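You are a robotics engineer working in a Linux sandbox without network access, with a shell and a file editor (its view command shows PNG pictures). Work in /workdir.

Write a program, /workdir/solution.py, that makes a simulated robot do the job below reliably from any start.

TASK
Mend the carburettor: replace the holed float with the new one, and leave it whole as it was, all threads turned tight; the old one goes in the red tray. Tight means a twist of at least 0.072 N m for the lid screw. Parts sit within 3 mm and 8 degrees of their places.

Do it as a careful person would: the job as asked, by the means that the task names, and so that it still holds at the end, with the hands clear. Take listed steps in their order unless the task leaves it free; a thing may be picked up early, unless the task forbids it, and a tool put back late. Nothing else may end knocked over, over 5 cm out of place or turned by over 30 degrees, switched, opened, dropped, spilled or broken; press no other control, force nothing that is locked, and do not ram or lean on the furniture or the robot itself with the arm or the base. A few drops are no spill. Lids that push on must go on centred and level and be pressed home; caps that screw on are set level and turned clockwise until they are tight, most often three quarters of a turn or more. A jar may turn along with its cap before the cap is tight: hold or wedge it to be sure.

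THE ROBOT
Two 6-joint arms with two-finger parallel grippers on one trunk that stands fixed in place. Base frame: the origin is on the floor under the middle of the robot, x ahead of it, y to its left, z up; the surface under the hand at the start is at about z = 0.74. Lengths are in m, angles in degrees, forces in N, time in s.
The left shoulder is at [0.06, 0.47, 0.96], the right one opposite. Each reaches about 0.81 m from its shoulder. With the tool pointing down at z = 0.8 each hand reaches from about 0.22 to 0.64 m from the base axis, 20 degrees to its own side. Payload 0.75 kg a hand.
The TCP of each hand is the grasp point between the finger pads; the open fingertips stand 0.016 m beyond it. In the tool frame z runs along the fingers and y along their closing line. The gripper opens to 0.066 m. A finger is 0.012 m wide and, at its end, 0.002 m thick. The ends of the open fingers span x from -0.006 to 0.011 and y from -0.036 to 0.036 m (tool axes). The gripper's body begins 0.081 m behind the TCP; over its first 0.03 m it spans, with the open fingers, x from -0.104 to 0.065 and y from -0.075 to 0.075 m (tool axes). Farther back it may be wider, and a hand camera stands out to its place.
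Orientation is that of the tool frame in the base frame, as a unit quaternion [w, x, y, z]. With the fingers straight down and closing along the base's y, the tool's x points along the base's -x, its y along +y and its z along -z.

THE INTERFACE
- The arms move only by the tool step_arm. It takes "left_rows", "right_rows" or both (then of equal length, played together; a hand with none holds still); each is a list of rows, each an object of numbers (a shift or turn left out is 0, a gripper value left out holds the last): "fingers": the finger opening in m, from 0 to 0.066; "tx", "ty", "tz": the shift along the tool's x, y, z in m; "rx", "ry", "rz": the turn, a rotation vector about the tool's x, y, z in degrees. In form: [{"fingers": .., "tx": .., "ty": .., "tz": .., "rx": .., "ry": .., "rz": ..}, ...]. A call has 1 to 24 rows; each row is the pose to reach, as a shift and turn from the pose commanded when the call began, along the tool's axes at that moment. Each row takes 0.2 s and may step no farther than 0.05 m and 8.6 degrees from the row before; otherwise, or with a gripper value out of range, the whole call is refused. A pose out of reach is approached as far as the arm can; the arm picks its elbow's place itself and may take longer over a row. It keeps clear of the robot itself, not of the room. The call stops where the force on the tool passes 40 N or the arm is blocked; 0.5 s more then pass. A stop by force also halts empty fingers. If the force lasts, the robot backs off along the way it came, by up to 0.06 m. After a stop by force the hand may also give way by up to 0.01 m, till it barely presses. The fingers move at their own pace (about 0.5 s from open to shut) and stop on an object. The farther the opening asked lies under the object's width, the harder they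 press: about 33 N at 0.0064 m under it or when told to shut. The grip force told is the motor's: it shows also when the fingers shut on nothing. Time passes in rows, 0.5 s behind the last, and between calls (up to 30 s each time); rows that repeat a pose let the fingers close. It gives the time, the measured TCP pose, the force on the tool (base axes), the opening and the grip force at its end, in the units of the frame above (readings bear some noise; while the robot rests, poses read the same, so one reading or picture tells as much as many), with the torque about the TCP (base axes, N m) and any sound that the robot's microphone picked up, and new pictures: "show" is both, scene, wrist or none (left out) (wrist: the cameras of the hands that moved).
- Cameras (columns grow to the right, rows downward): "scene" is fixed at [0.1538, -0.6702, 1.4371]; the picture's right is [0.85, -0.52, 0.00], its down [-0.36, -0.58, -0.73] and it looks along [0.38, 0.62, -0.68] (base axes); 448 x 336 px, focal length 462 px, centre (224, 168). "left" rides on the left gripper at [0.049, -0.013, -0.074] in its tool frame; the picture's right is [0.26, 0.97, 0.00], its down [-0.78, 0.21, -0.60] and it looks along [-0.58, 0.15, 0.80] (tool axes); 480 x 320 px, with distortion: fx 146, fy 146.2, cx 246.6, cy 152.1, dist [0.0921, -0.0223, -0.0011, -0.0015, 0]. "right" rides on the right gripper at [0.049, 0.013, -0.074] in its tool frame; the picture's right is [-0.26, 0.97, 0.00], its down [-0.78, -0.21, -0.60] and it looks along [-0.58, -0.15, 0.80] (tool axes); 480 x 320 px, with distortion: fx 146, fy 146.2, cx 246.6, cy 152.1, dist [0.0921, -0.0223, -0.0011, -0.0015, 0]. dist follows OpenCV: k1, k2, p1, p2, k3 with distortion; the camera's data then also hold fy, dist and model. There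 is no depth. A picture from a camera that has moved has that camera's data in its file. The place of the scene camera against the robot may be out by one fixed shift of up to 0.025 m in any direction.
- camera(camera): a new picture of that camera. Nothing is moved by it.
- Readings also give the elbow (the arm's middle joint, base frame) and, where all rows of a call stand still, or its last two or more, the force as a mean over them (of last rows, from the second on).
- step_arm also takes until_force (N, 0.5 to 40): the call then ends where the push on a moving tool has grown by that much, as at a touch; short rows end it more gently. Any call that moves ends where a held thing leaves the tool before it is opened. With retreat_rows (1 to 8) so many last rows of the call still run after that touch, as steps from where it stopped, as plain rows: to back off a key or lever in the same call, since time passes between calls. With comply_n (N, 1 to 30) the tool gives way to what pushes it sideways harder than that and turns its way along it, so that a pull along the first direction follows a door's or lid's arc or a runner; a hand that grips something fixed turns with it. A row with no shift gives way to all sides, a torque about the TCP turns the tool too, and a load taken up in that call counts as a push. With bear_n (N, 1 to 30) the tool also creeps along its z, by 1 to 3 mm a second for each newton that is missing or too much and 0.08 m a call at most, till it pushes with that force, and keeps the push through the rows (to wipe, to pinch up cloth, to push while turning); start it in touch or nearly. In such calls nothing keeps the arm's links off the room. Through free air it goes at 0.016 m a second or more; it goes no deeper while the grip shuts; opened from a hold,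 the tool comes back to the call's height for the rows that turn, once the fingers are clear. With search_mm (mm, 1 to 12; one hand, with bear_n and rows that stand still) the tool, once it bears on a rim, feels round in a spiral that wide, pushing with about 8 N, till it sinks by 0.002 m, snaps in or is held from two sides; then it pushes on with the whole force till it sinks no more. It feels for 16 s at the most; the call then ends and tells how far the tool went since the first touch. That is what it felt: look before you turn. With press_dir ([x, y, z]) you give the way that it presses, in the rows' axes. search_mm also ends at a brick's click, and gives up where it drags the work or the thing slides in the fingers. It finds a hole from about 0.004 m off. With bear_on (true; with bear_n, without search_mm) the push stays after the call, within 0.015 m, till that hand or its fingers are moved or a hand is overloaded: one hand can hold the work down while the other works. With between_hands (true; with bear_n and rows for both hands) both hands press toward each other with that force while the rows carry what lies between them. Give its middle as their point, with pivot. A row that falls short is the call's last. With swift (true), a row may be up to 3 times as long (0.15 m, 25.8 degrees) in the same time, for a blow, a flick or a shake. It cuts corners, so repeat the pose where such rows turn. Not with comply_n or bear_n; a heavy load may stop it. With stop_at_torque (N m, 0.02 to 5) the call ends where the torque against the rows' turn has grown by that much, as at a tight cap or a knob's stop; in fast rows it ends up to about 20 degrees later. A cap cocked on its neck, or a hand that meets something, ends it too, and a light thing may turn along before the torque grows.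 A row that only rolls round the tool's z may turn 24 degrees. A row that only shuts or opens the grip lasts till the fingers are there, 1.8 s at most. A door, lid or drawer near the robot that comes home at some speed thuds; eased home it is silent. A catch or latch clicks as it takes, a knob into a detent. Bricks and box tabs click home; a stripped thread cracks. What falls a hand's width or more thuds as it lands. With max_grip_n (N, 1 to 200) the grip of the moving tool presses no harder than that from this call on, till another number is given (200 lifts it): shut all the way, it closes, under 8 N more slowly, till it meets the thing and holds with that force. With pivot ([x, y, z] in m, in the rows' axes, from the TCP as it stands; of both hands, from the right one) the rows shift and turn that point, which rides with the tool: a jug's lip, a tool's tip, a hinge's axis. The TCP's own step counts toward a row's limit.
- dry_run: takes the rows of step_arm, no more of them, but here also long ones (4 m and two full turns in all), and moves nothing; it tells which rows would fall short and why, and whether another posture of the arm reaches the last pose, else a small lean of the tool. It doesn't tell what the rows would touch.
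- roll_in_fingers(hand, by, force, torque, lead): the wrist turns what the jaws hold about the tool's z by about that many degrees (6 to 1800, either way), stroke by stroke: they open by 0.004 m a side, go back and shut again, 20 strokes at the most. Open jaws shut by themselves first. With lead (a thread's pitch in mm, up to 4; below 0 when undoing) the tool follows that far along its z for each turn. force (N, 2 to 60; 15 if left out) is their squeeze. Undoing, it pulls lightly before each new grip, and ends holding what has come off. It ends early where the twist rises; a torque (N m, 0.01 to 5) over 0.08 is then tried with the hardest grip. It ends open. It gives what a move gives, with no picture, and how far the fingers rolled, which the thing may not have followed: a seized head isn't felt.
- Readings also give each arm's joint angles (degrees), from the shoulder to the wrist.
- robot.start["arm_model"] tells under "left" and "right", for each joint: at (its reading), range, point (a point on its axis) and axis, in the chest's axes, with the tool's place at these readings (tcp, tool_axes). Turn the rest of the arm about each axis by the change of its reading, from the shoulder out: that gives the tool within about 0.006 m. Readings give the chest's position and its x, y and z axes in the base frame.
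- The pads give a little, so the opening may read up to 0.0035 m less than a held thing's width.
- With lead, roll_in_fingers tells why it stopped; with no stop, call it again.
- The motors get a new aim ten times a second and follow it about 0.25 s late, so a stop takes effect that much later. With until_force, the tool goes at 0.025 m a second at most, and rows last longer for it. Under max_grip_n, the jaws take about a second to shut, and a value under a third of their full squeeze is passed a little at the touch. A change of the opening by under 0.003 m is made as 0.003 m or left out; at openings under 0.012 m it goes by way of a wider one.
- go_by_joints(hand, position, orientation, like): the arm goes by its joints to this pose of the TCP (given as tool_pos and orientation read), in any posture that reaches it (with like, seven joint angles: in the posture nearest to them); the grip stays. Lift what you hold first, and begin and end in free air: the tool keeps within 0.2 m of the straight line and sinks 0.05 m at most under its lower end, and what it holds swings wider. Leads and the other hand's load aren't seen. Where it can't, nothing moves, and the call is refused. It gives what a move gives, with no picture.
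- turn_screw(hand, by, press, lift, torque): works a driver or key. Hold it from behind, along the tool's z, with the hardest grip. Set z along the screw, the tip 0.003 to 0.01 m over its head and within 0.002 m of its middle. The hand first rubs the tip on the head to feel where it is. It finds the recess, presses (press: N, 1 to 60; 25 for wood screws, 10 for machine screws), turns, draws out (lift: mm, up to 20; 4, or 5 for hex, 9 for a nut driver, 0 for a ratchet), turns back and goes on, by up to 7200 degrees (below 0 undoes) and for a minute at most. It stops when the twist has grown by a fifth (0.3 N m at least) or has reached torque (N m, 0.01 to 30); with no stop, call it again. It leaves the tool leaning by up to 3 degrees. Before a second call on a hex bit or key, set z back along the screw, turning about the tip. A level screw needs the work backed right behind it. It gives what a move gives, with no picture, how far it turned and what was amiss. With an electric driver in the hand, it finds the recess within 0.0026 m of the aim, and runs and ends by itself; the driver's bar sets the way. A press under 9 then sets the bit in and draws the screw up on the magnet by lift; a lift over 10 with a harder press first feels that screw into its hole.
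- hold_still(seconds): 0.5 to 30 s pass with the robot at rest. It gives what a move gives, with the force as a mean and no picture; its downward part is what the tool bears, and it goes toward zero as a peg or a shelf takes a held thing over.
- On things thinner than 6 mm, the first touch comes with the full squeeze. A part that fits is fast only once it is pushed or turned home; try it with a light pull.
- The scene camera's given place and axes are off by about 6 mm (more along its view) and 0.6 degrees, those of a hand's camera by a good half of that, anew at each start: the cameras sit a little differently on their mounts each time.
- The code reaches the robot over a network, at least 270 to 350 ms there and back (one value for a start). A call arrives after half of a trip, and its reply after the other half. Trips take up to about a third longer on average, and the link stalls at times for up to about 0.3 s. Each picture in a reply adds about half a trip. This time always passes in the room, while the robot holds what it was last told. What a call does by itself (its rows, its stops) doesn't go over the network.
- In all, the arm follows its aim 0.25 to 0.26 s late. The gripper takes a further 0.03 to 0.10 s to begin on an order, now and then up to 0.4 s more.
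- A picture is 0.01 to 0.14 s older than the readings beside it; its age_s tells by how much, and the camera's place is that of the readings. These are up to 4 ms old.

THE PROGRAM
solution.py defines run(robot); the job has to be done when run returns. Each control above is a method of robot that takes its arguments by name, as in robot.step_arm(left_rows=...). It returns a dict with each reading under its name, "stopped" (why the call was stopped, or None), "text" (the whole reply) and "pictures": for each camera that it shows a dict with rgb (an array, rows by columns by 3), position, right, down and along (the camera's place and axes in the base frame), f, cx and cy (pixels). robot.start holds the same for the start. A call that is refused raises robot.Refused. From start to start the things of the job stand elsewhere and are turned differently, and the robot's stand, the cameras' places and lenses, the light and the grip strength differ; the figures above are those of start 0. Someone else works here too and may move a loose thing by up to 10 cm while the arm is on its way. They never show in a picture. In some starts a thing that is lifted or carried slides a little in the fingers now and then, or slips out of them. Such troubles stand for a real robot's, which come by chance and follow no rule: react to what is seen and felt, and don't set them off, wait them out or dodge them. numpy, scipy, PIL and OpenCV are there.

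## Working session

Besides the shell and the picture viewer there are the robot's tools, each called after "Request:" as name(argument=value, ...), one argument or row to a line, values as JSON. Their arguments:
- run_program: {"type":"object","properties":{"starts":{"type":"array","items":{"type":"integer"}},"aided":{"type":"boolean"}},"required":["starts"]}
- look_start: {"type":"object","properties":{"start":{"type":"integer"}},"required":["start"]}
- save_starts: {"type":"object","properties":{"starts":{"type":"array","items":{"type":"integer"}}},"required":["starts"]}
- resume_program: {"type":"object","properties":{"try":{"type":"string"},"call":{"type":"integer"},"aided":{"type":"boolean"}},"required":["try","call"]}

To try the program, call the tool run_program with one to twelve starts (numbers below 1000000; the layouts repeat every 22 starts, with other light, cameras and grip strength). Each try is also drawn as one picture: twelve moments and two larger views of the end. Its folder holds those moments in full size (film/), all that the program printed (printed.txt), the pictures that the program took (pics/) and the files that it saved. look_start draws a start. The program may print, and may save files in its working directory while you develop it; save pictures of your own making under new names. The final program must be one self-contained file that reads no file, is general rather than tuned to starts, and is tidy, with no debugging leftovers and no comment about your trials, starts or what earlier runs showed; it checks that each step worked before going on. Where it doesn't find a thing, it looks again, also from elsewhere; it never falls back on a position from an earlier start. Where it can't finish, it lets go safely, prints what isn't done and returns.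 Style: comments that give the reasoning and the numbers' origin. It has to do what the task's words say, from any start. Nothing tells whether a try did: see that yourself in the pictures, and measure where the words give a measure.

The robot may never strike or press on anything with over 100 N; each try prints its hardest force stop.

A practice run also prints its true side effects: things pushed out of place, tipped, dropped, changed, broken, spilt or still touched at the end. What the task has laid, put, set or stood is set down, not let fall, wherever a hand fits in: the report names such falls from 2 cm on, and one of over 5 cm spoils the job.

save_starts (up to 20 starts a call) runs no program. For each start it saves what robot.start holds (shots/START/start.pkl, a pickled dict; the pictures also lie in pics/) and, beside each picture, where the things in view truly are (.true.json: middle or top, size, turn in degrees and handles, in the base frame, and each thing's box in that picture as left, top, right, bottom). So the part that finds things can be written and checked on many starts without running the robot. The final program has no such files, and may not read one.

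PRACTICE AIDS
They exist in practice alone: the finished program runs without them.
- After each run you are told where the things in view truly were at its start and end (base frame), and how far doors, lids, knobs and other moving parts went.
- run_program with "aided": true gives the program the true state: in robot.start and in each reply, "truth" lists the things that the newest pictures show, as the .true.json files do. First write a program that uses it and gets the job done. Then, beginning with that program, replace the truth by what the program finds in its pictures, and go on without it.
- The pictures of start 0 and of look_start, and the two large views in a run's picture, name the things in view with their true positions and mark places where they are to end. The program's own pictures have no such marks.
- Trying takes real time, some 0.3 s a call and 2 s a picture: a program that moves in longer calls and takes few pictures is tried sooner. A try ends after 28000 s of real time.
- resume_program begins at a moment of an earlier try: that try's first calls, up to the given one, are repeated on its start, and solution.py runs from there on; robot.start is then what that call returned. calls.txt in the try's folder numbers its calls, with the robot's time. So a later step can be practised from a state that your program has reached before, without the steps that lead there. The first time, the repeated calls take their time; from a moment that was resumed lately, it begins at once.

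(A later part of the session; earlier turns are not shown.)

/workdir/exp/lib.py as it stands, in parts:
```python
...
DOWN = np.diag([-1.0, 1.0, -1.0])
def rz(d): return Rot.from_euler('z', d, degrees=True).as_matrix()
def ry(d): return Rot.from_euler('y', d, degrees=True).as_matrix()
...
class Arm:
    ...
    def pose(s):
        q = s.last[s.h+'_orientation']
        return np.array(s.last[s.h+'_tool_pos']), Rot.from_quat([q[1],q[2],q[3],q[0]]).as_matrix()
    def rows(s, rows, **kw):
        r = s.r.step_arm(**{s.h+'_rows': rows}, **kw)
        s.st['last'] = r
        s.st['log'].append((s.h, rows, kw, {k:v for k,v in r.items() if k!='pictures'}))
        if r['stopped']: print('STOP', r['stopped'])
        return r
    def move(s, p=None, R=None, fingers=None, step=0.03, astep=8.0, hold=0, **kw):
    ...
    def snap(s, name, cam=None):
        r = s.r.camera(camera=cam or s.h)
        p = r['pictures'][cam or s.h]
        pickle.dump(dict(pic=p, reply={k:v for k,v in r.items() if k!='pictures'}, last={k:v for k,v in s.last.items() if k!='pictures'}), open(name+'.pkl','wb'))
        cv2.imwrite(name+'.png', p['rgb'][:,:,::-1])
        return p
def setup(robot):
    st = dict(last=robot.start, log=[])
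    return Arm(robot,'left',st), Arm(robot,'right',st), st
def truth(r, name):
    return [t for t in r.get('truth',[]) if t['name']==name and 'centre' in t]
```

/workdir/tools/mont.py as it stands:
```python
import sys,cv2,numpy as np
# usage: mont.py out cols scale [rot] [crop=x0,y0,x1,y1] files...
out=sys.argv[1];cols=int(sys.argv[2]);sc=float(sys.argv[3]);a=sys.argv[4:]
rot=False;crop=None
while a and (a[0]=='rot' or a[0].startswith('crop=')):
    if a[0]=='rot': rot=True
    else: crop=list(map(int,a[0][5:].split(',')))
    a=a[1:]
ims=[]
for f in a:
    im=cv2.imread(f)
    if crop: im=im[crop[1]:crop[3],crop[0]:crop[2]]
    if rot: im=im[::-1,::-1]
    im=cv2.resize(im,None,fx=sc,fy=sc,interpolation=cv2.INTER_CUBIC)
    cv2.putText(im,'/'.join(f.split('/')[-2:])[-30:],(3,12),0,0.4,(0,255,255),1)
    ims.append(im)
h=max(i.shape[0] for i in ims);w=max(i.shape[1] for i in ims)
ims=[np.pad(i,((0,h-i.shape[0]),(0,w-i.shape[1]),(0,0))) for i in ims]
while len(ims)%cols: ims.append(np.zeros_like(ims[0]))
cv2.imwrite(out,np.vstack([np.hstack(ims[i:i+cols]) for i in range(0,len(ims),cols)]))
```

View /workdir/view/a.png

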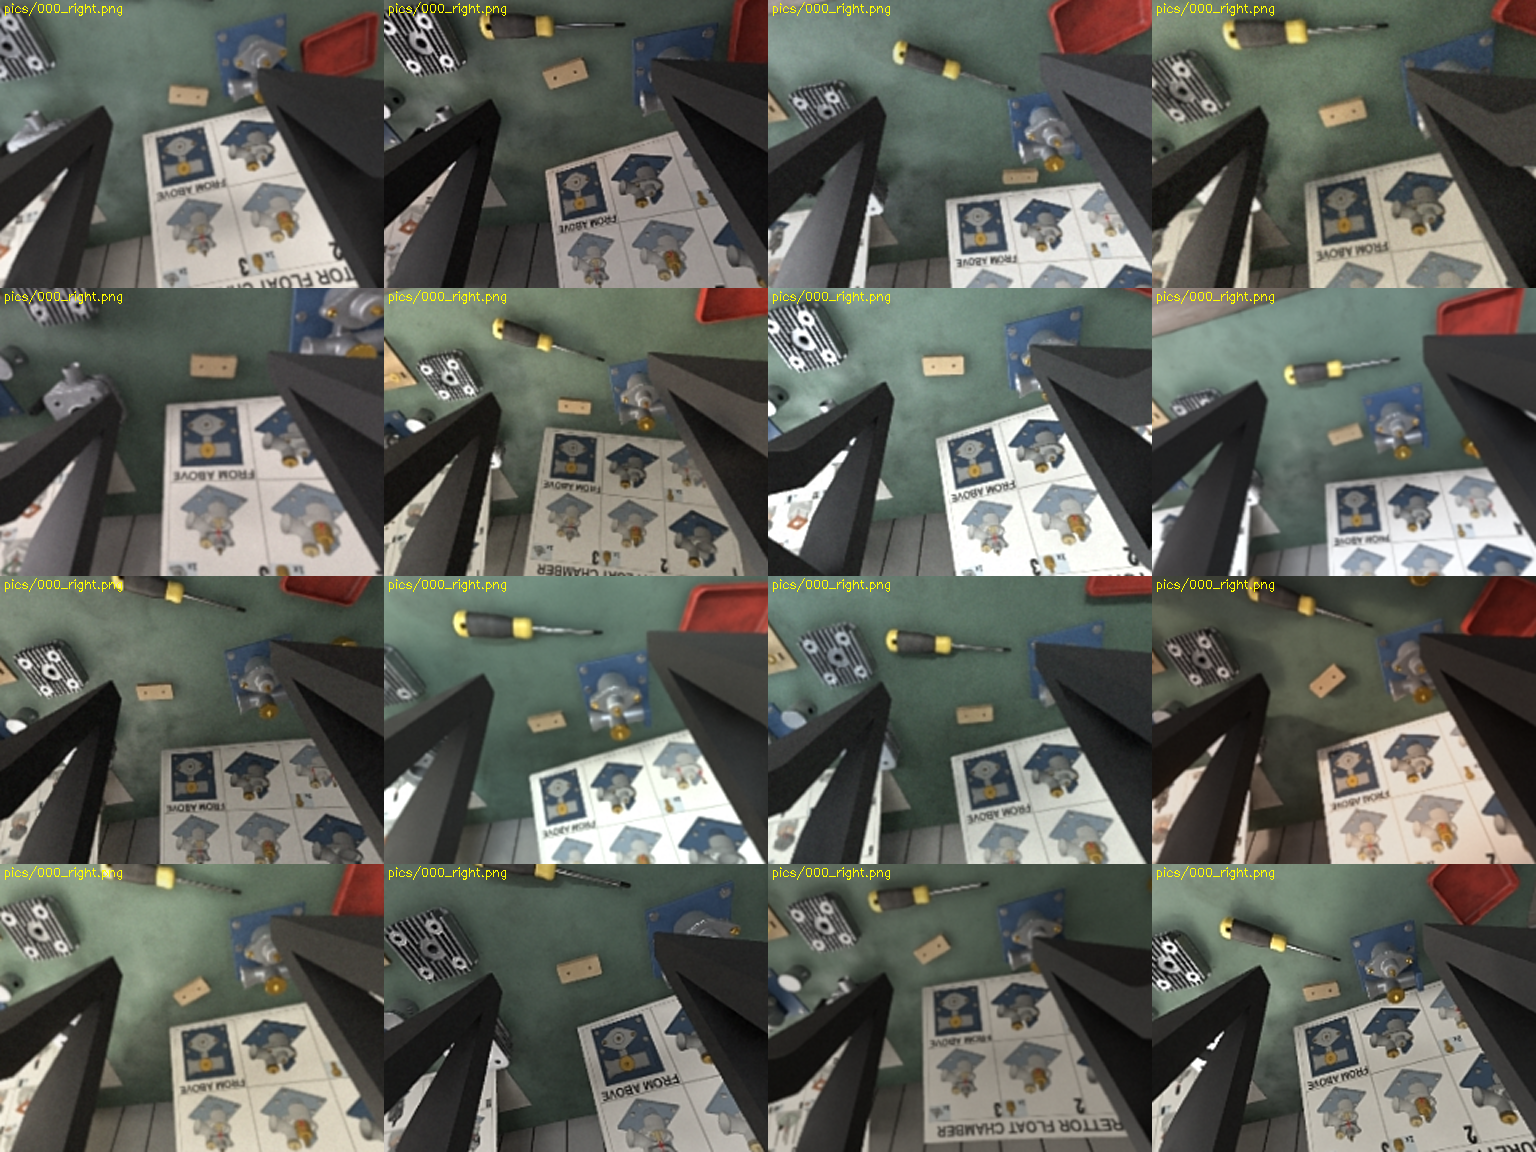

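```bash
cd /workdir; cat > exp/e2.py <<'E'
def run(robot):
    L,R,st = setup(robot)
    c = np.array(truth(robot.start,'float chamber lid')[0]['centre']); c[2]=0
    A,B = (R,L) if c[1]<0 else (L,R)
    sg = 1 if c[1]<0 else -1
    B.move([0.30,0.25*sg+c[1]*0.5,1.0],DOWN)
    # fingers over plain bench
    A.move(c+[-0.1,-0.05*sg,0.90],DOWN)
    for w in (0.066,0.05,0.035,0.02,0.008,0.0):
        A.rows([dict(fingers=w)]*4)
        A.snap(f'fing{int(w*1000):02d}')
    A.rows([dict(fingers=0.066)]*2)
    k=0
    for d,yaw,tilt in [([0,0,0.93],0,0),([0,0,0.88],0,0),([0.02,0,0.88],0,0),([-0.02,0,0.88],0,0),([-0.05,0,0.85],0,0),([-0.06,0,0.82],0,-15),([-0.05,0,0.83],0,-35),
                       ([0,-0.03,0.88],0,0),([0,0.03,0.88],0,0),([0,0,0.88],40,0),([0,0,0.88],80,0),([0.0,-0.03,0.88],90,0),([0.0,-0.07,0.83],90,0),([0.0,-0.03,0.88],130,0),
                       ([0,0,0.88],-40,0),([0,0,0.88],-80,0),([0.0,0.02,0.88],-90,0),([0,0,0.88],0,0),([0.0,0,0.88],0,20)]:
        p=c+d
        Rt=rz(yaw)@ry(tilt)@DOWN
        if d[2]<0.87 or A.pose()[0][2]<0.87:
            A.move(np.r_[A.pose()[0][:2],0.89])
            A.move(np.r_[p[:2],0.89],Rt)
        A.move(p,Rt,hold=2)
        A.snap(f'carb{k:02d}'); k+=1
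E
cat exp/lib.py exp/e2.py > solution.py
```

```text
(no output)
```

Request:
run_program(
  starts=[1,2,6,12],
  aided=true,
)

```text
start 1: the program ran to its end; ended at 86 s after 69 calls; force stops 0; side effects: none; picture: runs/004_start1/film.png
truly, at the start (base frame, m): new float middle [0.557, 0.128, 0.766], turned -132.0 degrees; float chamber lid middle [0.483, -0.09, 0.821], turned -90.0 degrees; red tray top [0.468, 0.036, 0.744], turned 7.0 degrees; cross screwdriver middle [0.407, -0.251, 0.755], turned 80.0 degrees; screw block middle [0.483, -0.251, 0.746], turned -81.0 degrees; red tray middle [0.468, 0.036, 0.751], turned -173.0 degrees; finned head middle [0.398, -0.45, 0.755], turned -90.0 degrees; new barrel middle [0.556, -0.465, 0.778], turned -90.0 degrees; carburettor leaflet middle [0.752, -0.12, 0.873], turned -74.0 degrees
truly, at the end (base frame, m): new float middle [0.557, 0.128, 0.766], turned -132.0 degrees; float chamber lid middle [0.483, -0.09, 0.821], turned -90.0 degrees; lid screw middle [0.483, -0.059, 0.806], turned -90.0 degrees; lid screw middle [0.483, -0.121, 0.806], turned -90.0 degrees; red tray top [0.468, 0.036, 0.744], turned 7.0 degrees; red tray middle [0.468, 0.036, 0.751], turned -173.0 degrees; screw block middle [0.483, -0.251, 0.746], turned -81.0 degrees; cross screwdriver middle [0.407, -0.251, 0.755], turned 80.0 degrees; carburettor leaflet middle [0.752, -0.12, 0.873], turned -74.0 degrees; finned head middle [0.398, -0.45, 0.755], turned -90.0 degrees; new barrel middle [0.556, -0.465, 0.778], turned -90.0 degrees

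start 2: the program ran to its end; ended at 87 s after 69 calls; force stops 0; side effects: none; picture: runs/004_start2/film.png
truly, at the start (base frame, m): new float middle [0.559, 0.199, 0.766], turned 70.0 degrees; float chamber lid middle [0.483, 0.06, 0.821], turned -90.0 degrees; red tray top [0.344, 0.134, 0.744], turned 107.0 degrees; cross screwdriver middle [0.376, -0.065, 0.755], turned 58.0 degrees; red tray middle [0.344, 0.134, 0.751], turned -73.0 degrees; finned head middle [0.398, -0.3, 0.755], turned -90.0 degrees
truly, at the end (base frame, m): new float middle [0.559, 0.199, 0.766], turned 70.0 degrees; float chamber lid middle [0.483, 0.06, 0.821], turned -90.0 degrees; lid screw middle [0.483, 0.091, 0.806], turned -90.0 degrees; lid screw middle [0.483, 0.029, 0.806], turned -90.0 degrees; red tray top [0.344, 0.134, 0.744], turned 107.0 degrees; red tray middle [0.344, 0.134, 0.751], turned -73.0 degrees; screw block middle [0.638, 0.016, 0.746], turned -97.0 degrees; cross screwdriver middle [0.376, -0.065, 0.755], turned 58.0 degrees; finned head middle [0.398, -0.3, 0.755], turned -90.0 degrees; carburettor leaflet middle [0.788, 0.045, 0.873], turned -91.0 degrees; head nut middle [0.326, -0.41, 0.754], turned -90.0 degrees; brass washer middle [0.378, -0.41, 0.757], turned -90.0 degrees; head nut middle [0.326, -0.457, 0.754], turned -90.0 degrees; brass washer middle [0.378, -0.457, 0.757], turned -90.0 degrees; new barrel middle [0.556, -0.315, 0.778], turned -90.0 degrees; head nut middle [0.326, -0.504, 0.754], turned -90.0 degrees

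start 6: the program ran to its end; ended at 83 s after 67 calls; force stops 0; side effects: none; picture: runs/004_start6/film.png
truly, at the start (base frame, m): new float middle [0.519, 0.017, 0.766], turned -140.0 degrees; float chamber lid middle [0.483, -0.19, 0.821], turned -90.0 degrees; red tray top [0.4, -0.051, 0.744], turned -120.0 degrees; red tray middle [0.4, -0.051, 0.751], turned 60.0 degrees; cross screwdriver middle [0.337, -0.268, 0.755], turned 58.0 degrees; screw block middle [0.488, -0.352, 0.746], turned -100.0 degrees; finned head middle [0.398, -0.55, 0.755], turned -90.0 degrees; carburettor leaflet middle [0.716, -0.191, 0.873], turned -81.0 degrees; new barrel middle [0.556, -0.565, 0.778], turned -90.0 degrees
truly, at the end (base frame, m): new float middle [0.519, 0.017, 0.766], turned -140.0 degrees; float chamber lid middle [0.483, -0.19, 0.821], turned -90.0 degrees; lid screw middle [0.483, -0.159, 0.806], turned -90.0 degrees; lid screw middle [0.483, -0.221, 0.806], turned -90.0 degrees; red tray top [0.4, -0.051, 0.744], turned -120.0 degrees; red tray middle [0.4, -0.051, 0.751], turned 60.0 degrees; screw block middle [0.488, -0.352, 0.746], turned -100.0 degrees; cross screwdriver middle [0.337, -0.268, 0.755], turned 58.0 degrees; carburettor leaflet middle [0.716, -0.191, 0.873], turned -81.0 degrees; finned head middle [0.398, -0.55, 0.755], turned -90.0 degrees; new barrel middle [0.556, -0.565, 0.778], turned -90.0 degrees

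start 12: the program ran to its end; ended at 86 s after 67 calls; force stops 0; side effects: none; picture: runs/004_start12/film.png
truly, at the start (base frame, m): new float middle [0.529, 0.043, 0.766], turned 55.0 degrees; float chamber lid middle [0.433, -0.09, 0.821], turned -90.0 degrees; red tray top [0.383, 0.063, 0.744], turned 168.0 degrees; cross screwdriver middle [0.321, -0.212, 0.755], turned 67.0 degrees; red tray middle [0.383, 0.063, 0.751], turned -12.0 degrees; screw block middle [0.521, -0.232, 0.746], turned -67.0 degrees; finned head middle [0.348, -0.45, 0.755], turned -90.0 degrees; carburettor leaflet middle [0.694, -0.087, 0.873], turned -87.0 degrees; new barrel middle [0.506, -0.465, 0.778], turned -90.0 degrees
truly, at the end (base frame, m): new float middle [0.529, 0.043, 0.766], turned 55.0 degrees; float chamber lid middle [0.433, -0.09, 0.821], turned -90.0 degrees; lid screw middle [0.433, -0.059, 0.806], turned -90.0 degrees; lid screw middle [0.433, -0.121, 0.806], turned -90.0 degrees; red tray top [0.383, 0.063, 0.744], turned 168.0 degrees; screw block middle [0.521, -0.232, 0.746], turned -67.0 degrees; red tray middle [0.383, 0.063, 0.751], turned -12.0 degrees; cross screwdriver middle [0.321, -0.212, 0.755], turned 67.0 degrees; carburettor leaflet middle [0.694, -0.087, 0.873], turned -87.0 degrees; finned head middle [0.348, -0.45, 0.755], turned -90.0 degrees; new barrel middle [0.506, -0.465, 0.778], turned -90.0 degrees
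```

```bash
cd /workdir; python3 tools/mont.py view/a.png 3 1.1 runs/004_start1/fing*.png runs/004_start2/fing*.png; python3 tools/mont.py view/b.png 5 1.6 crop=150,40,350,250 runs/004_start1/carb*.png
```

```text
(no output)
```

View /workdir/view/a.png

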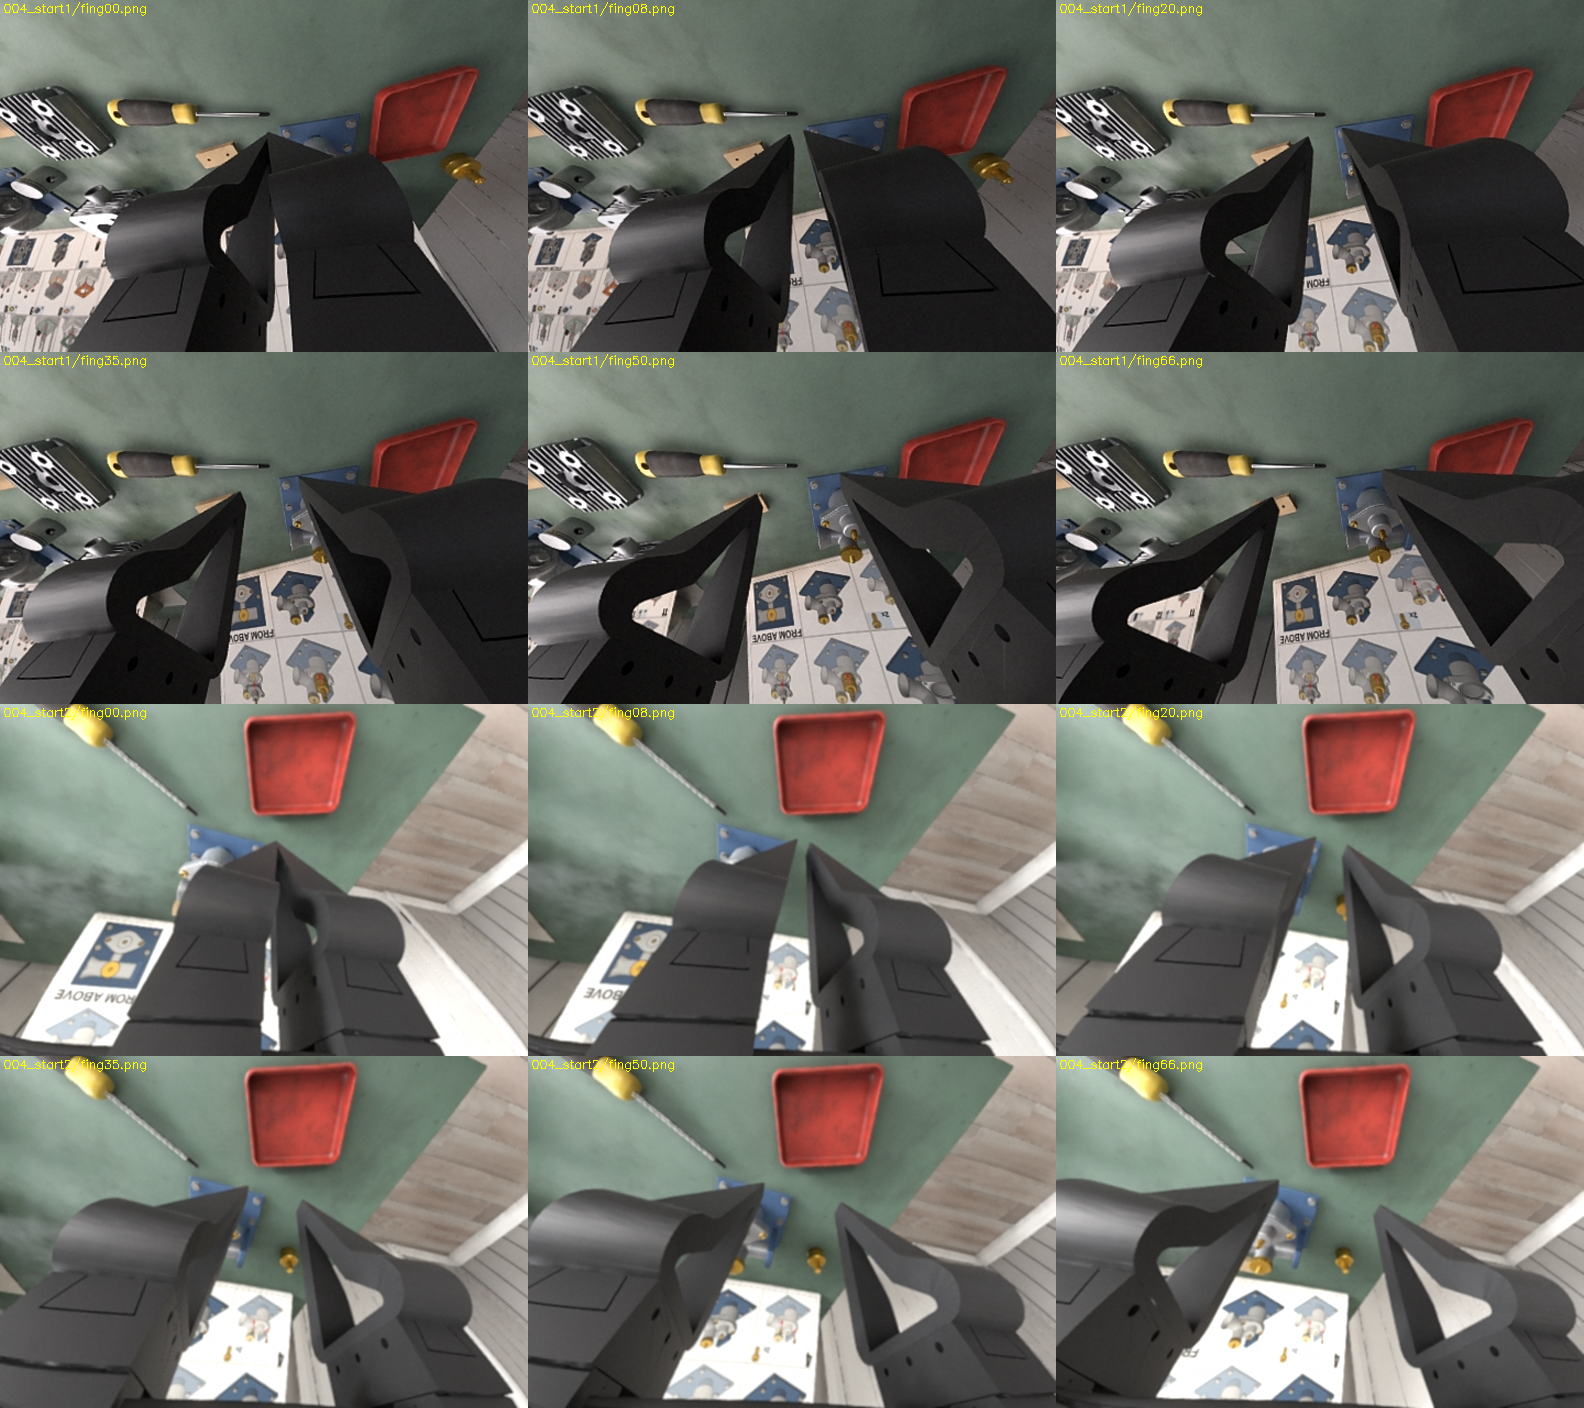

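View /workdir/view/b.png

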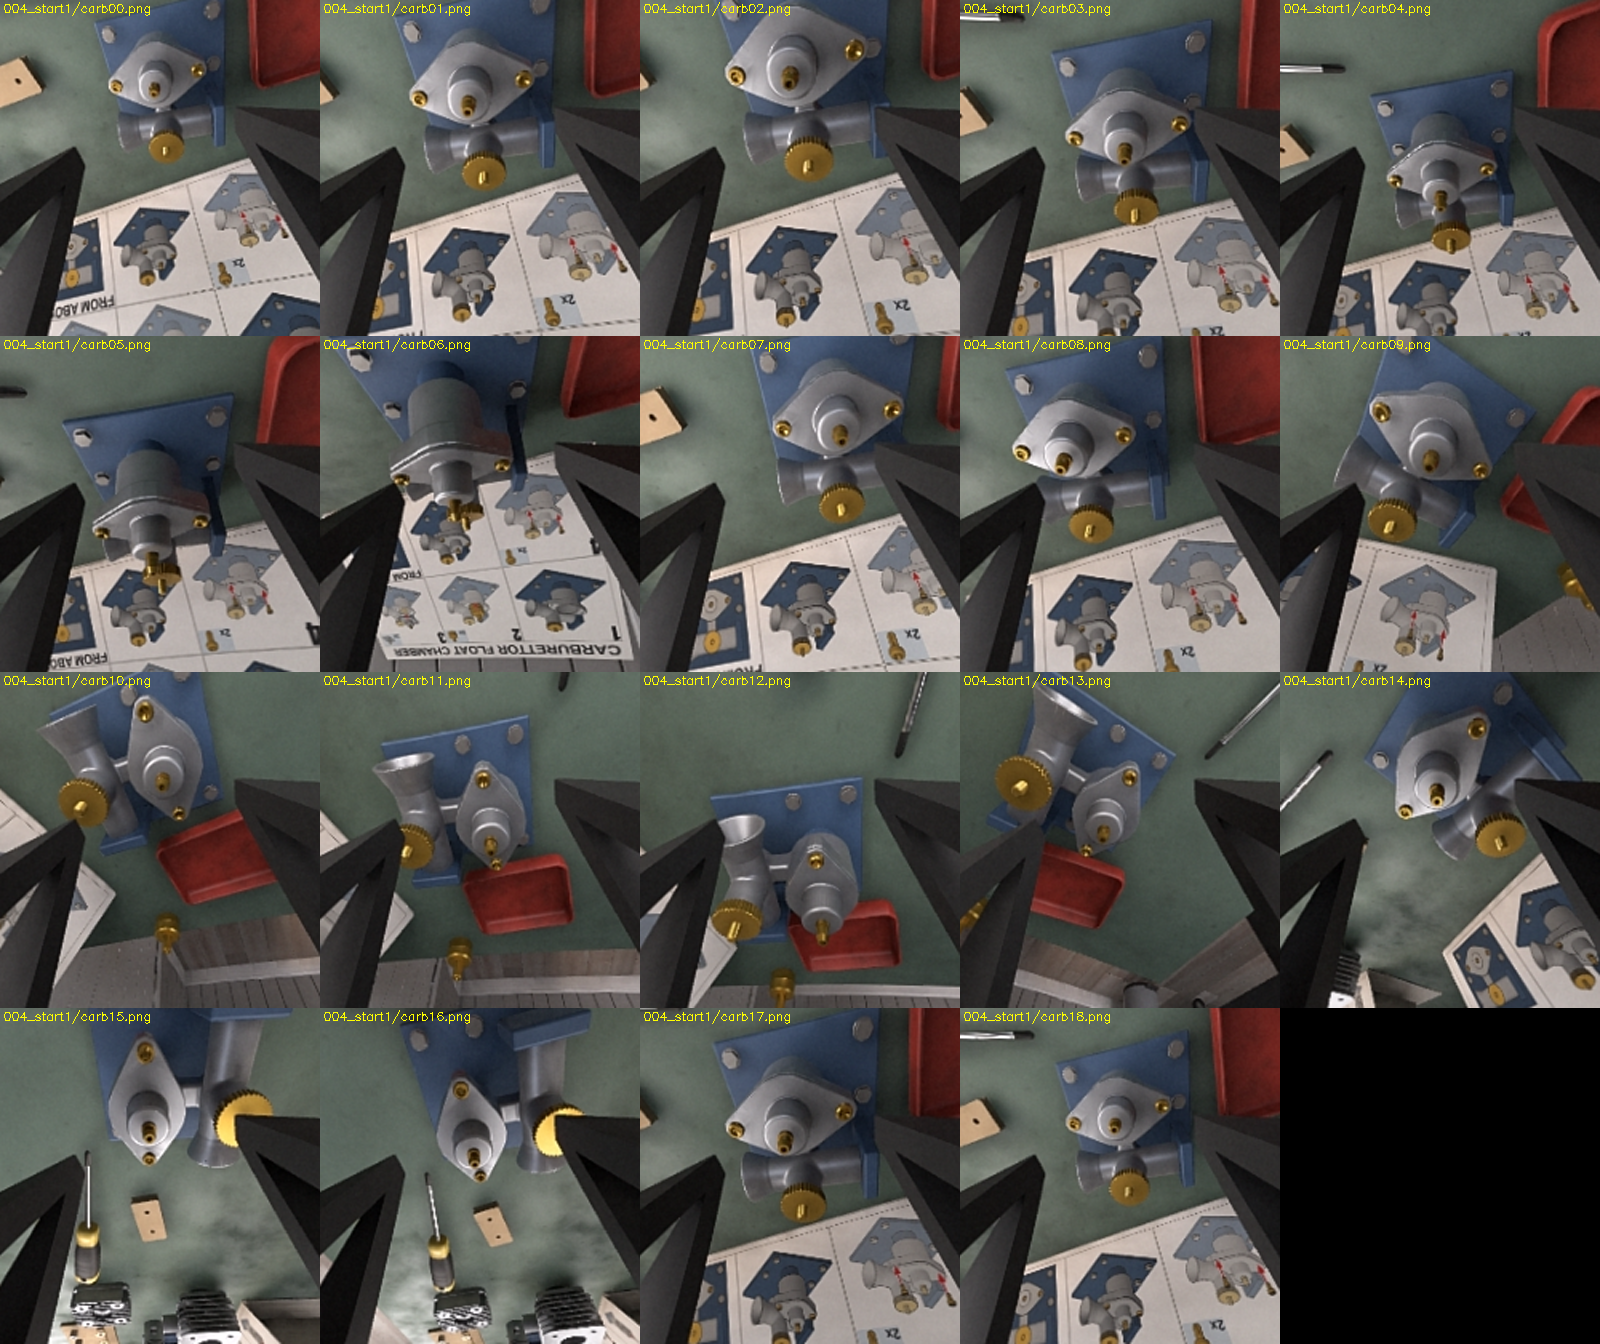

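```bash
cd /workdir; cat > tools/zoom.py <<'E'
import sys,cv2,numpy as np
def zoom(im,x0,y0,x1,y1,sc,gamma=0.8,step=10):
    c=im[y0:y1,x0:x1]
    c=(255*(c/255.)**gamma).astype(np.uint8)
    c=cv2.resize(c,None,fx=sc,fy=sc,interpolation=cv2.INTER_CUBIC)
    for x in range(-(-x0//step)*step,x1,step):
        X=int((x-x0+0.5)*sc); cv2.putText(c,str(x),(X-12,12),0,0.4,(0,255,255),1)
        for y in range(-(-y0//step)*step,y1,step):
            Y=int((y-y0+0.5)*sc); cv2.circle(c,(X,Y),1,(0,255,255),-1)
    for y in range(-(-y0//step)*step,y1,step):
        Y=int((y-y0+0.5)*sc); cv2.putText(c,str(y),(0,Y+4),0,0.4,(0,255,255),1)
    return c
if __name__=='__main__':
    out=sys.argv[1]; sc=int(sys.argv[2]); ims=[]
    for a in sys.argv[3:]:
        f,b=a.split(':'); ims.append(zoom(cv2.imread(f),*map(int,b.split(',')),sc))
    h=max(i.shape[0] for i in ims)
    cv2.imwrite(out,np.hstack([np.pad(i,((0,h-i.shape[0]),(0,4),(0,0))) for i in ims]))
E
r=runs/004_start1; python3 tools/zoom.py view/a.png 6 $r/carb03.png:195,45,315,190 $r/carb05.png:180,65,310,210; python3 tools/zoom.py view/b.png 6 $r/carb12.png:180,95,300,220 $r/carb11.png:175,55,300,185; python3 tools/zoom.py view/c.png 6 $r/carb00.png:195,30,310,150 $r/carb15.png:195,10,335,150
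```

```text
(no output)
```

View /workdir/view/a.png

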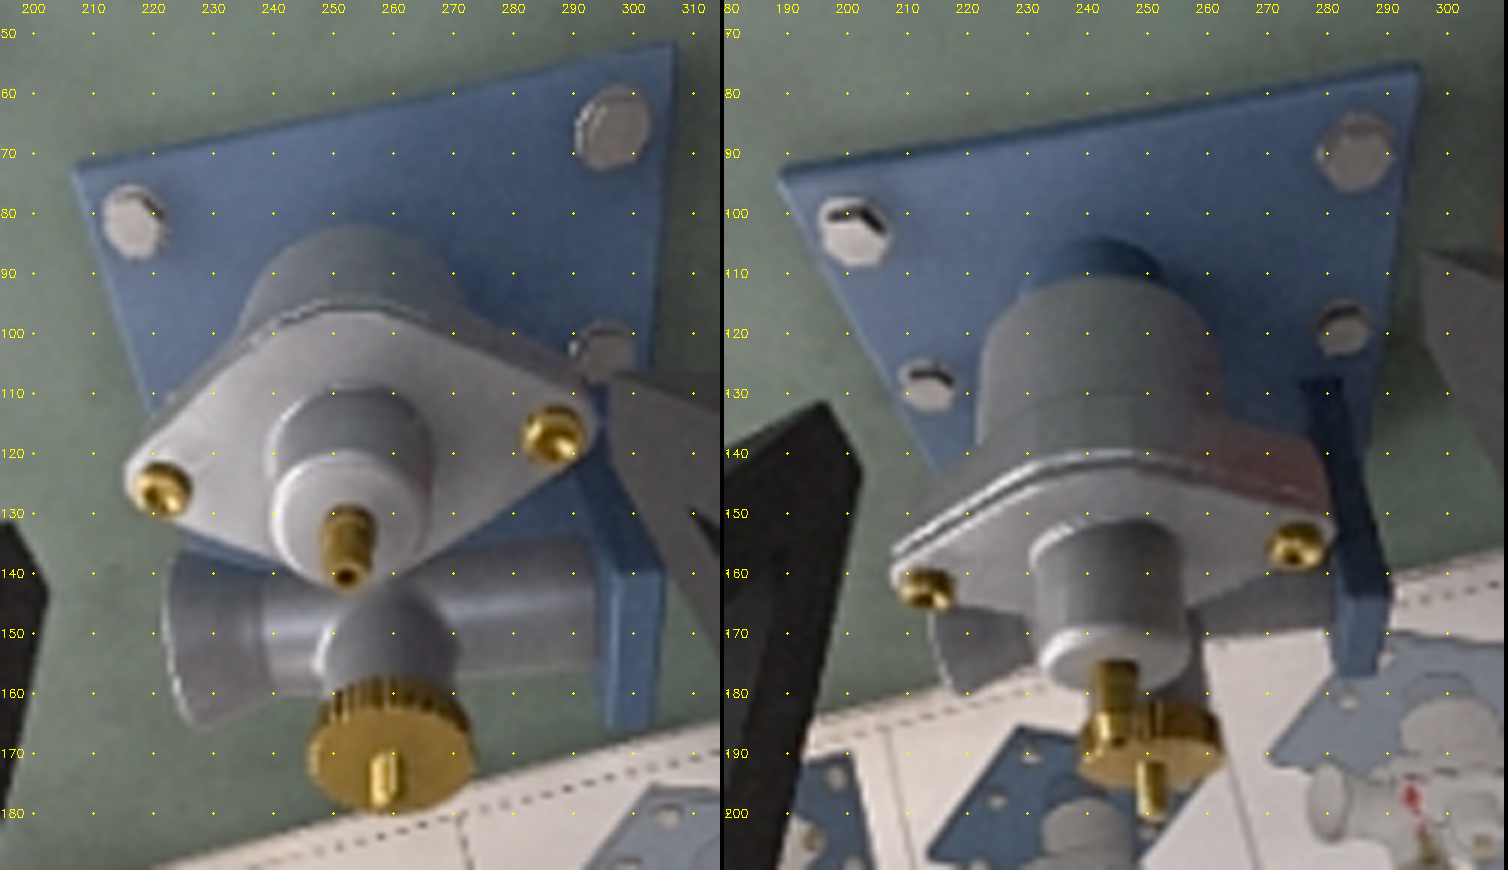

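View /workdir/view/b.png

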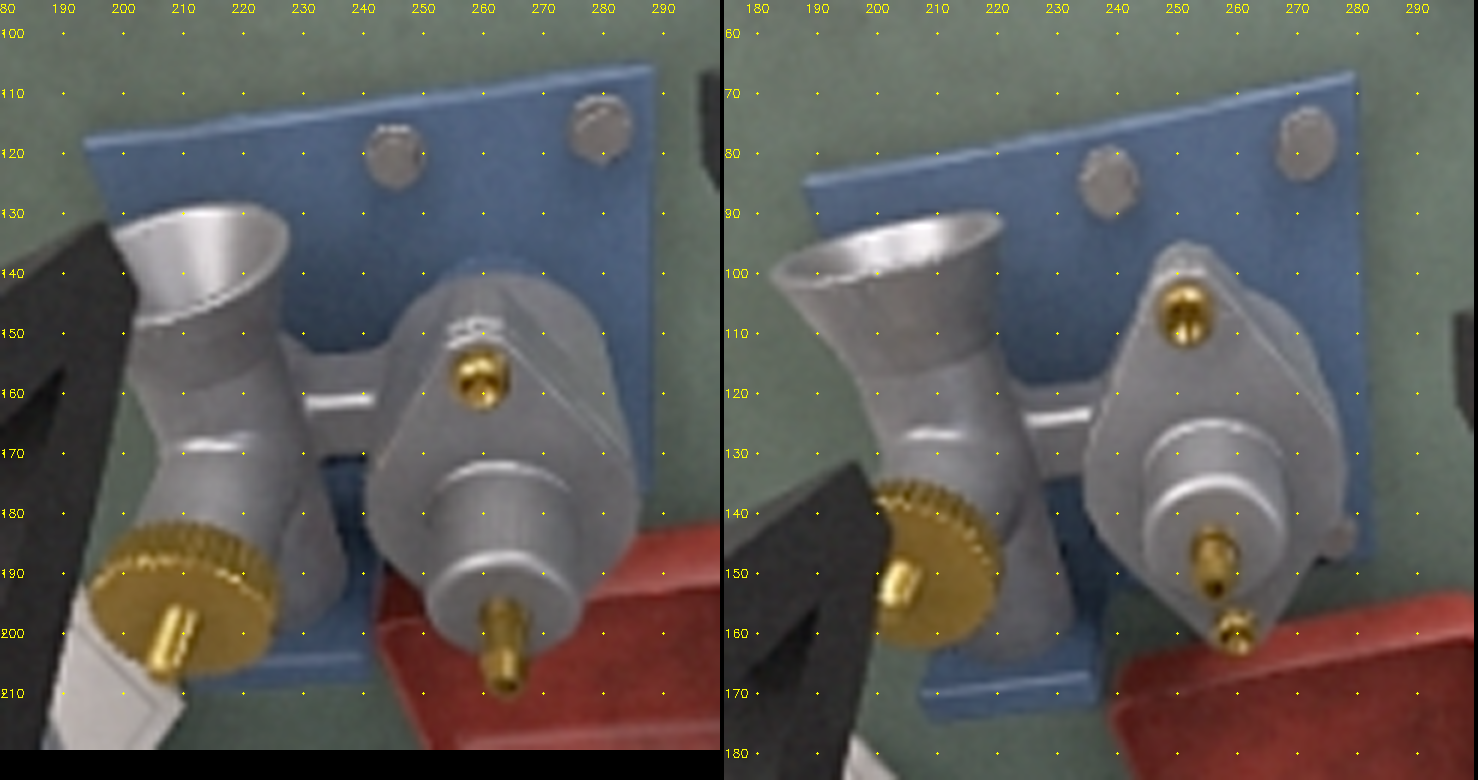

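View /workdir/view/c.png

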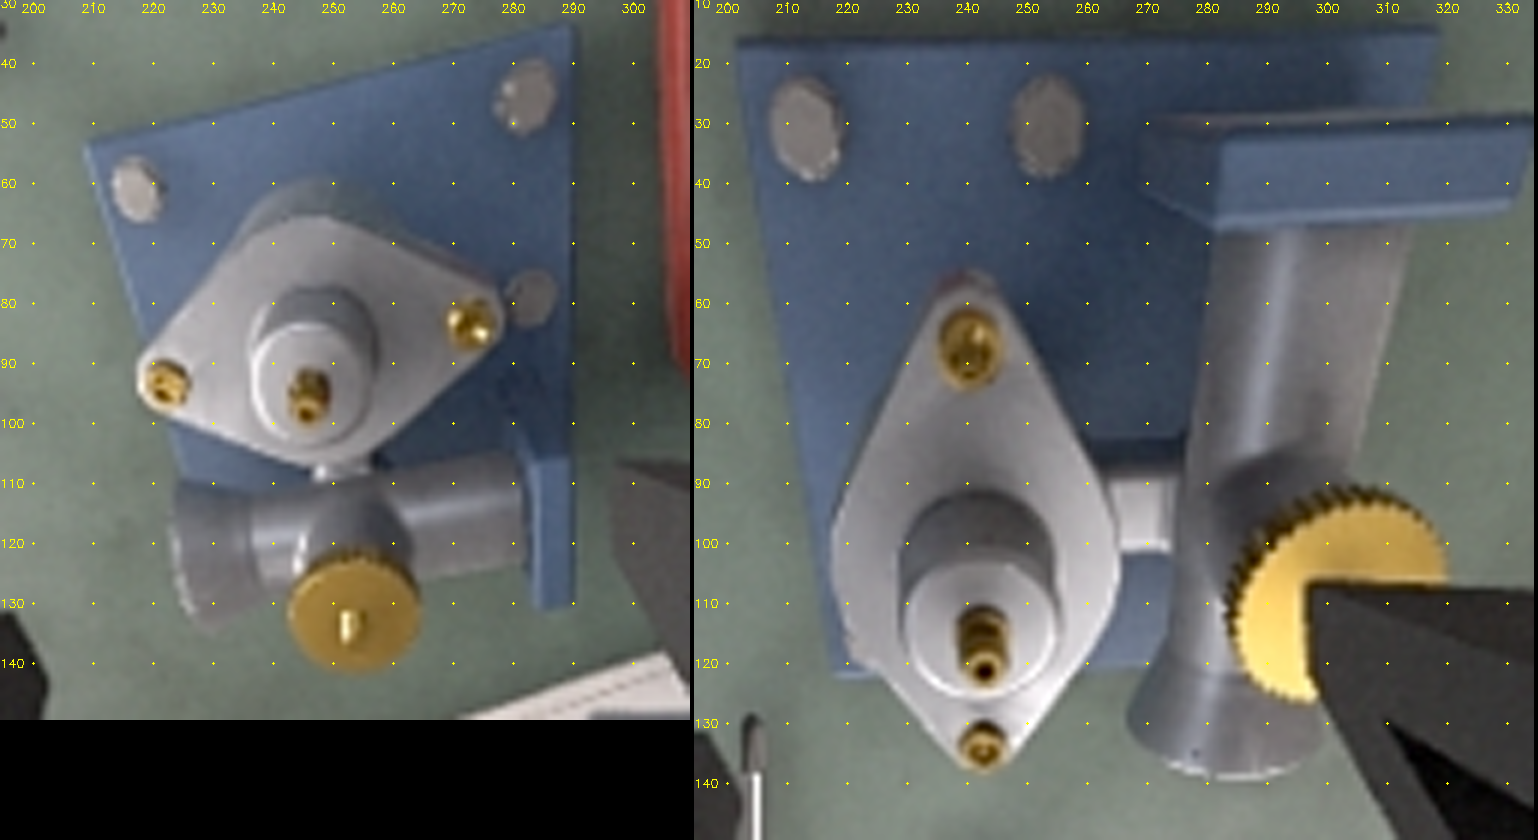

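```bash
cd /workdir; cat > tools/geo.py <<'E'
import numpy as np, pickle, cv2
from scipy.spatial.transform import Rotation as Rot
np.set_printoptions(precision=4, suppress=True, linewidth=170)
def project(pic, Pc):
    Pc=np.asarray(Pc,float); x=Pc[...,0]/Pc[...,2]; y=Pc[...,1]/Pc[...,2]
    if 'dist' in pic:
        k1,k2,p1,p2,k3=pic['dist']; r2=x*x+y*y; g=1+k1*r2+k2*r2*r2+k3*r2**3
        x,y=x*g+2*p1*x*y+p2*(r2+2*x*x), y*g+p1*(r2+2*y*y)+2*p2*x*y
    return np.stack([pic['f']*x+pic['cx'],pic.get('fy',pic['f'])*y+pic['cy']],-1)
def campose(pic):
    R=np.stack([pic['right'],pic['down'],pic['along']],1); u,_,v=np.linalg.svd(R)
    return u@v, np.array(pic['position'],float)
def load(f): return pickle.load(open(f,'rb'))
E
cat > tools/ba0.py <<'E'
from geo import *
from scipy.optimize import least_squares
obs={
3:dict(nA=(206.7,72.5),nB=(307,51.8),bnA=(216.8,82.3),bnB=(296.8,66),bmB=(295,103.5),sA=(221.5,126.3),sB=(286.8,117.2),np=(252.2,140.3),bt=(252,131.5),ct=(259.5,171.3),pni=(293.5,139),pno=(305,138.5),pfi=(295.5,166),pfo=(303.8,165)),
5:dict(nA=(188.5,94),nB=(295.5,75.5),bnA=(201,104.3),bnB=(285,91),bmA=(213.3,129.5),bmB=(282.7,119.5),sA=(213.3,163),sB=(275,155.7),np=(244,186.5),bt=(244.5,174.5),ct=(250.5,191),pni=(281.5,163),pno=(290.5,162.3),pfi=(282,177.5),pfo=(288.5,177)),
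12:dict(fA=(193.7,118),nA=(288.5,105.8),bnA=(279.8,116.5),bmA=(245.3,121),sA=(259.8,157.8),np=(264,207.5),bt=(263.5,195.7),ct=(210.3,196.3)),
11:dict(fA=(188,84.3),nA=(279.7,66.7),bnA=(271.7,78.8),bmA=(238.8,85.2),bnB=(275.7,144),nB=(282.5,147),sA=(251.5,107.3),sB=(259.8,160),np=(256.3,152),bt=(256.3,144.5)),
0:dict(nA=(208.7,53.5),nB=(290.3,33.8),bnA=(217.3,61.3),bnB=(282,45.5),bmB=(283,79),sA=(222.3,93.3),sB=(273,83.5),np=(245.8,97.5),bt=(246.2,93.7),ct=(253.7,132.3),pni=(282.5,105.7),pno=(290.3,105),pfi=(283.3,131),pfo=(290.3,130)),
15:dict(nB=(201.7,16.3),fB=(318.7,14.5),nA=(217.5,122),bnB=(213.3,30.8),bmB=(253.5,30.3),sB=(240.2,67.5),sA=(242.7,133.8),np=(243,121),bt=(242.3,114.3),pni=(281,47.8),pno=(282.5,32.5),pfi=(330.5,44.5),pfo=(335,29.5))}
P=dict(nA=(-.035,-.05,.744),nB=(-.035,.05,.744),fA=(.07,-.05,.744),fB=(.07,.05,.744),bnA=(-.025,-.04,.748),bnB=(-.025,.04,.748),bmA=(.02,-.04,.748),bmB=(.02,.04,.748),sA=(0,-.031,.812),sB=(0,.031,.812),np=(0,0,.842),bt=(0,0,.83),ct=(.05,0,.83),pni=(.03,.045,.8),pno=(.03,.055,.8),pfi=(.07,.045,.8),pfo=(.07,.055,.8))
names=list(P); pics={k:load(f'/workdir/runs/004_start1/carb{k:02d}.pkl')['pic'] for k in obs}
c=np.array([.483,-.09,0])
def res(x):
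    X=dict(zip(names,x[:len(names)*3].reshape(-1,3))); C=x[len(names)*3:].reshape(-1,6); r=[]
    for (k,o),d in zip(obs.items(),C):
        R,t=campose(pics[k]); R=Rot.from_rotvec(d[:3]).as_matrix()@R; t=t-c+d[3:]
        for n,uv in o.items(): r+=list(project(pics[k],(X[n]-t)@R)-uv)
        r+=list(d[:3]*1)+list(d[3:]*5)
    r+=list((X['sA']-P['sA'])*1e4)+list((X['sB']-P['sB'])*1e4)
    r+=[(X['nA'][2]-X['fA'][2])*3e3,(X['nA'][2]-X['fB'][2])*3e3,X['np'][0]*3e3]
    return np.array(r)
s=least_squares(res,np.r_[np.array([P[n] for n in names]).ravel(),np.zeros(6*len(obs))])
print(np.sqrt(np.mean(s.fun**2)))
for n,p in zip(names,s.x[:len(names)*3].reshape(-1,3)): print(n,p*1000)
for k,d in zip(obs,s.x[len(names)*3:].reshape(-1,6)): print(k,np.degrees(d[:3]),d[3:]*1000)
E
cd tools; python3 ba0.py
```

```text
0.2307961921528509
nA [-35.1906 -51.088  745.1416]
nB [-34.3241  60.7517 742.9955]
fA [ 80.532  -51.6042 745.1428]
fB [ 81.2906  60.3013 745.1416]
bnA [-24.6534 -41.3484 749.8482]
bnB [-24.4542  50.2269 749.2346]
bmA [ 15.9474 -41.6508 750.1991]
bmB [ 16.0816  50.4094 749.0993]
sA [ -0.0004 -31.     811.9999]
sB [ -0.0002  31.     812.0001]
np [  0.0062  -0.0816 840.6853]
bt [ -0.0443  -0.1362 828.6547]
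ct [ 52.2125  -0.44   826.5707]
pni [ 33.4743  41.0553 801.5496]
pno [ 32.581   50.7412 803.666 ]
pfi [ 71.4346  42.1842 804.7629]
pfo [ 70.6937  51.0853 805.49  ]
3 [-3.2423 -3.4105  4.2733] [-2.0614  3.6159 -5.6937]
5 [-3.4283 -3.0785  5.4164] [-0.0839  4.4914 -3.0301]
12 [-2.8174 -2.514   5.2664] [ 2.6335  6.7253 -0.0888]
11 [-3.0673 -2.8025  4.5913] [ 1.5935  7.6446 -0.5929]
0 [-3.0321 -3.1112  3.3812] [-1.3934  3.7001 -5.9795]
15 [-3.5461 -3.3828  4.2484] [-6.7684  5.5031 -5.3026]
```

```bash
cd /workdir; r=runs/004_start1; sed -i 's/ims.append(zoom(cv2.imread(f),\*map(int,b.split(.,.)),sc))/ims.append(zoom(cv2.imread(f),*map(int,b.split(",")),sc,gamma=float(__import__("os").environ.get("G",0.8))))/' tools/zoom.py; G=0.5 python3 tools/zoom.py view/a.png 4 $r/carb12.png:30,90,440,320;  G=0.5 python3 tools/zoom.py view/b.png 4 $r/fing20.png:80,100,480,320; G=0.5 python3 tools/zoom.py view/c.png 10 $r/carb12.png:160,120,220,180 $r/carb12.png:285,95,345,155
```

```text
(no output)
```

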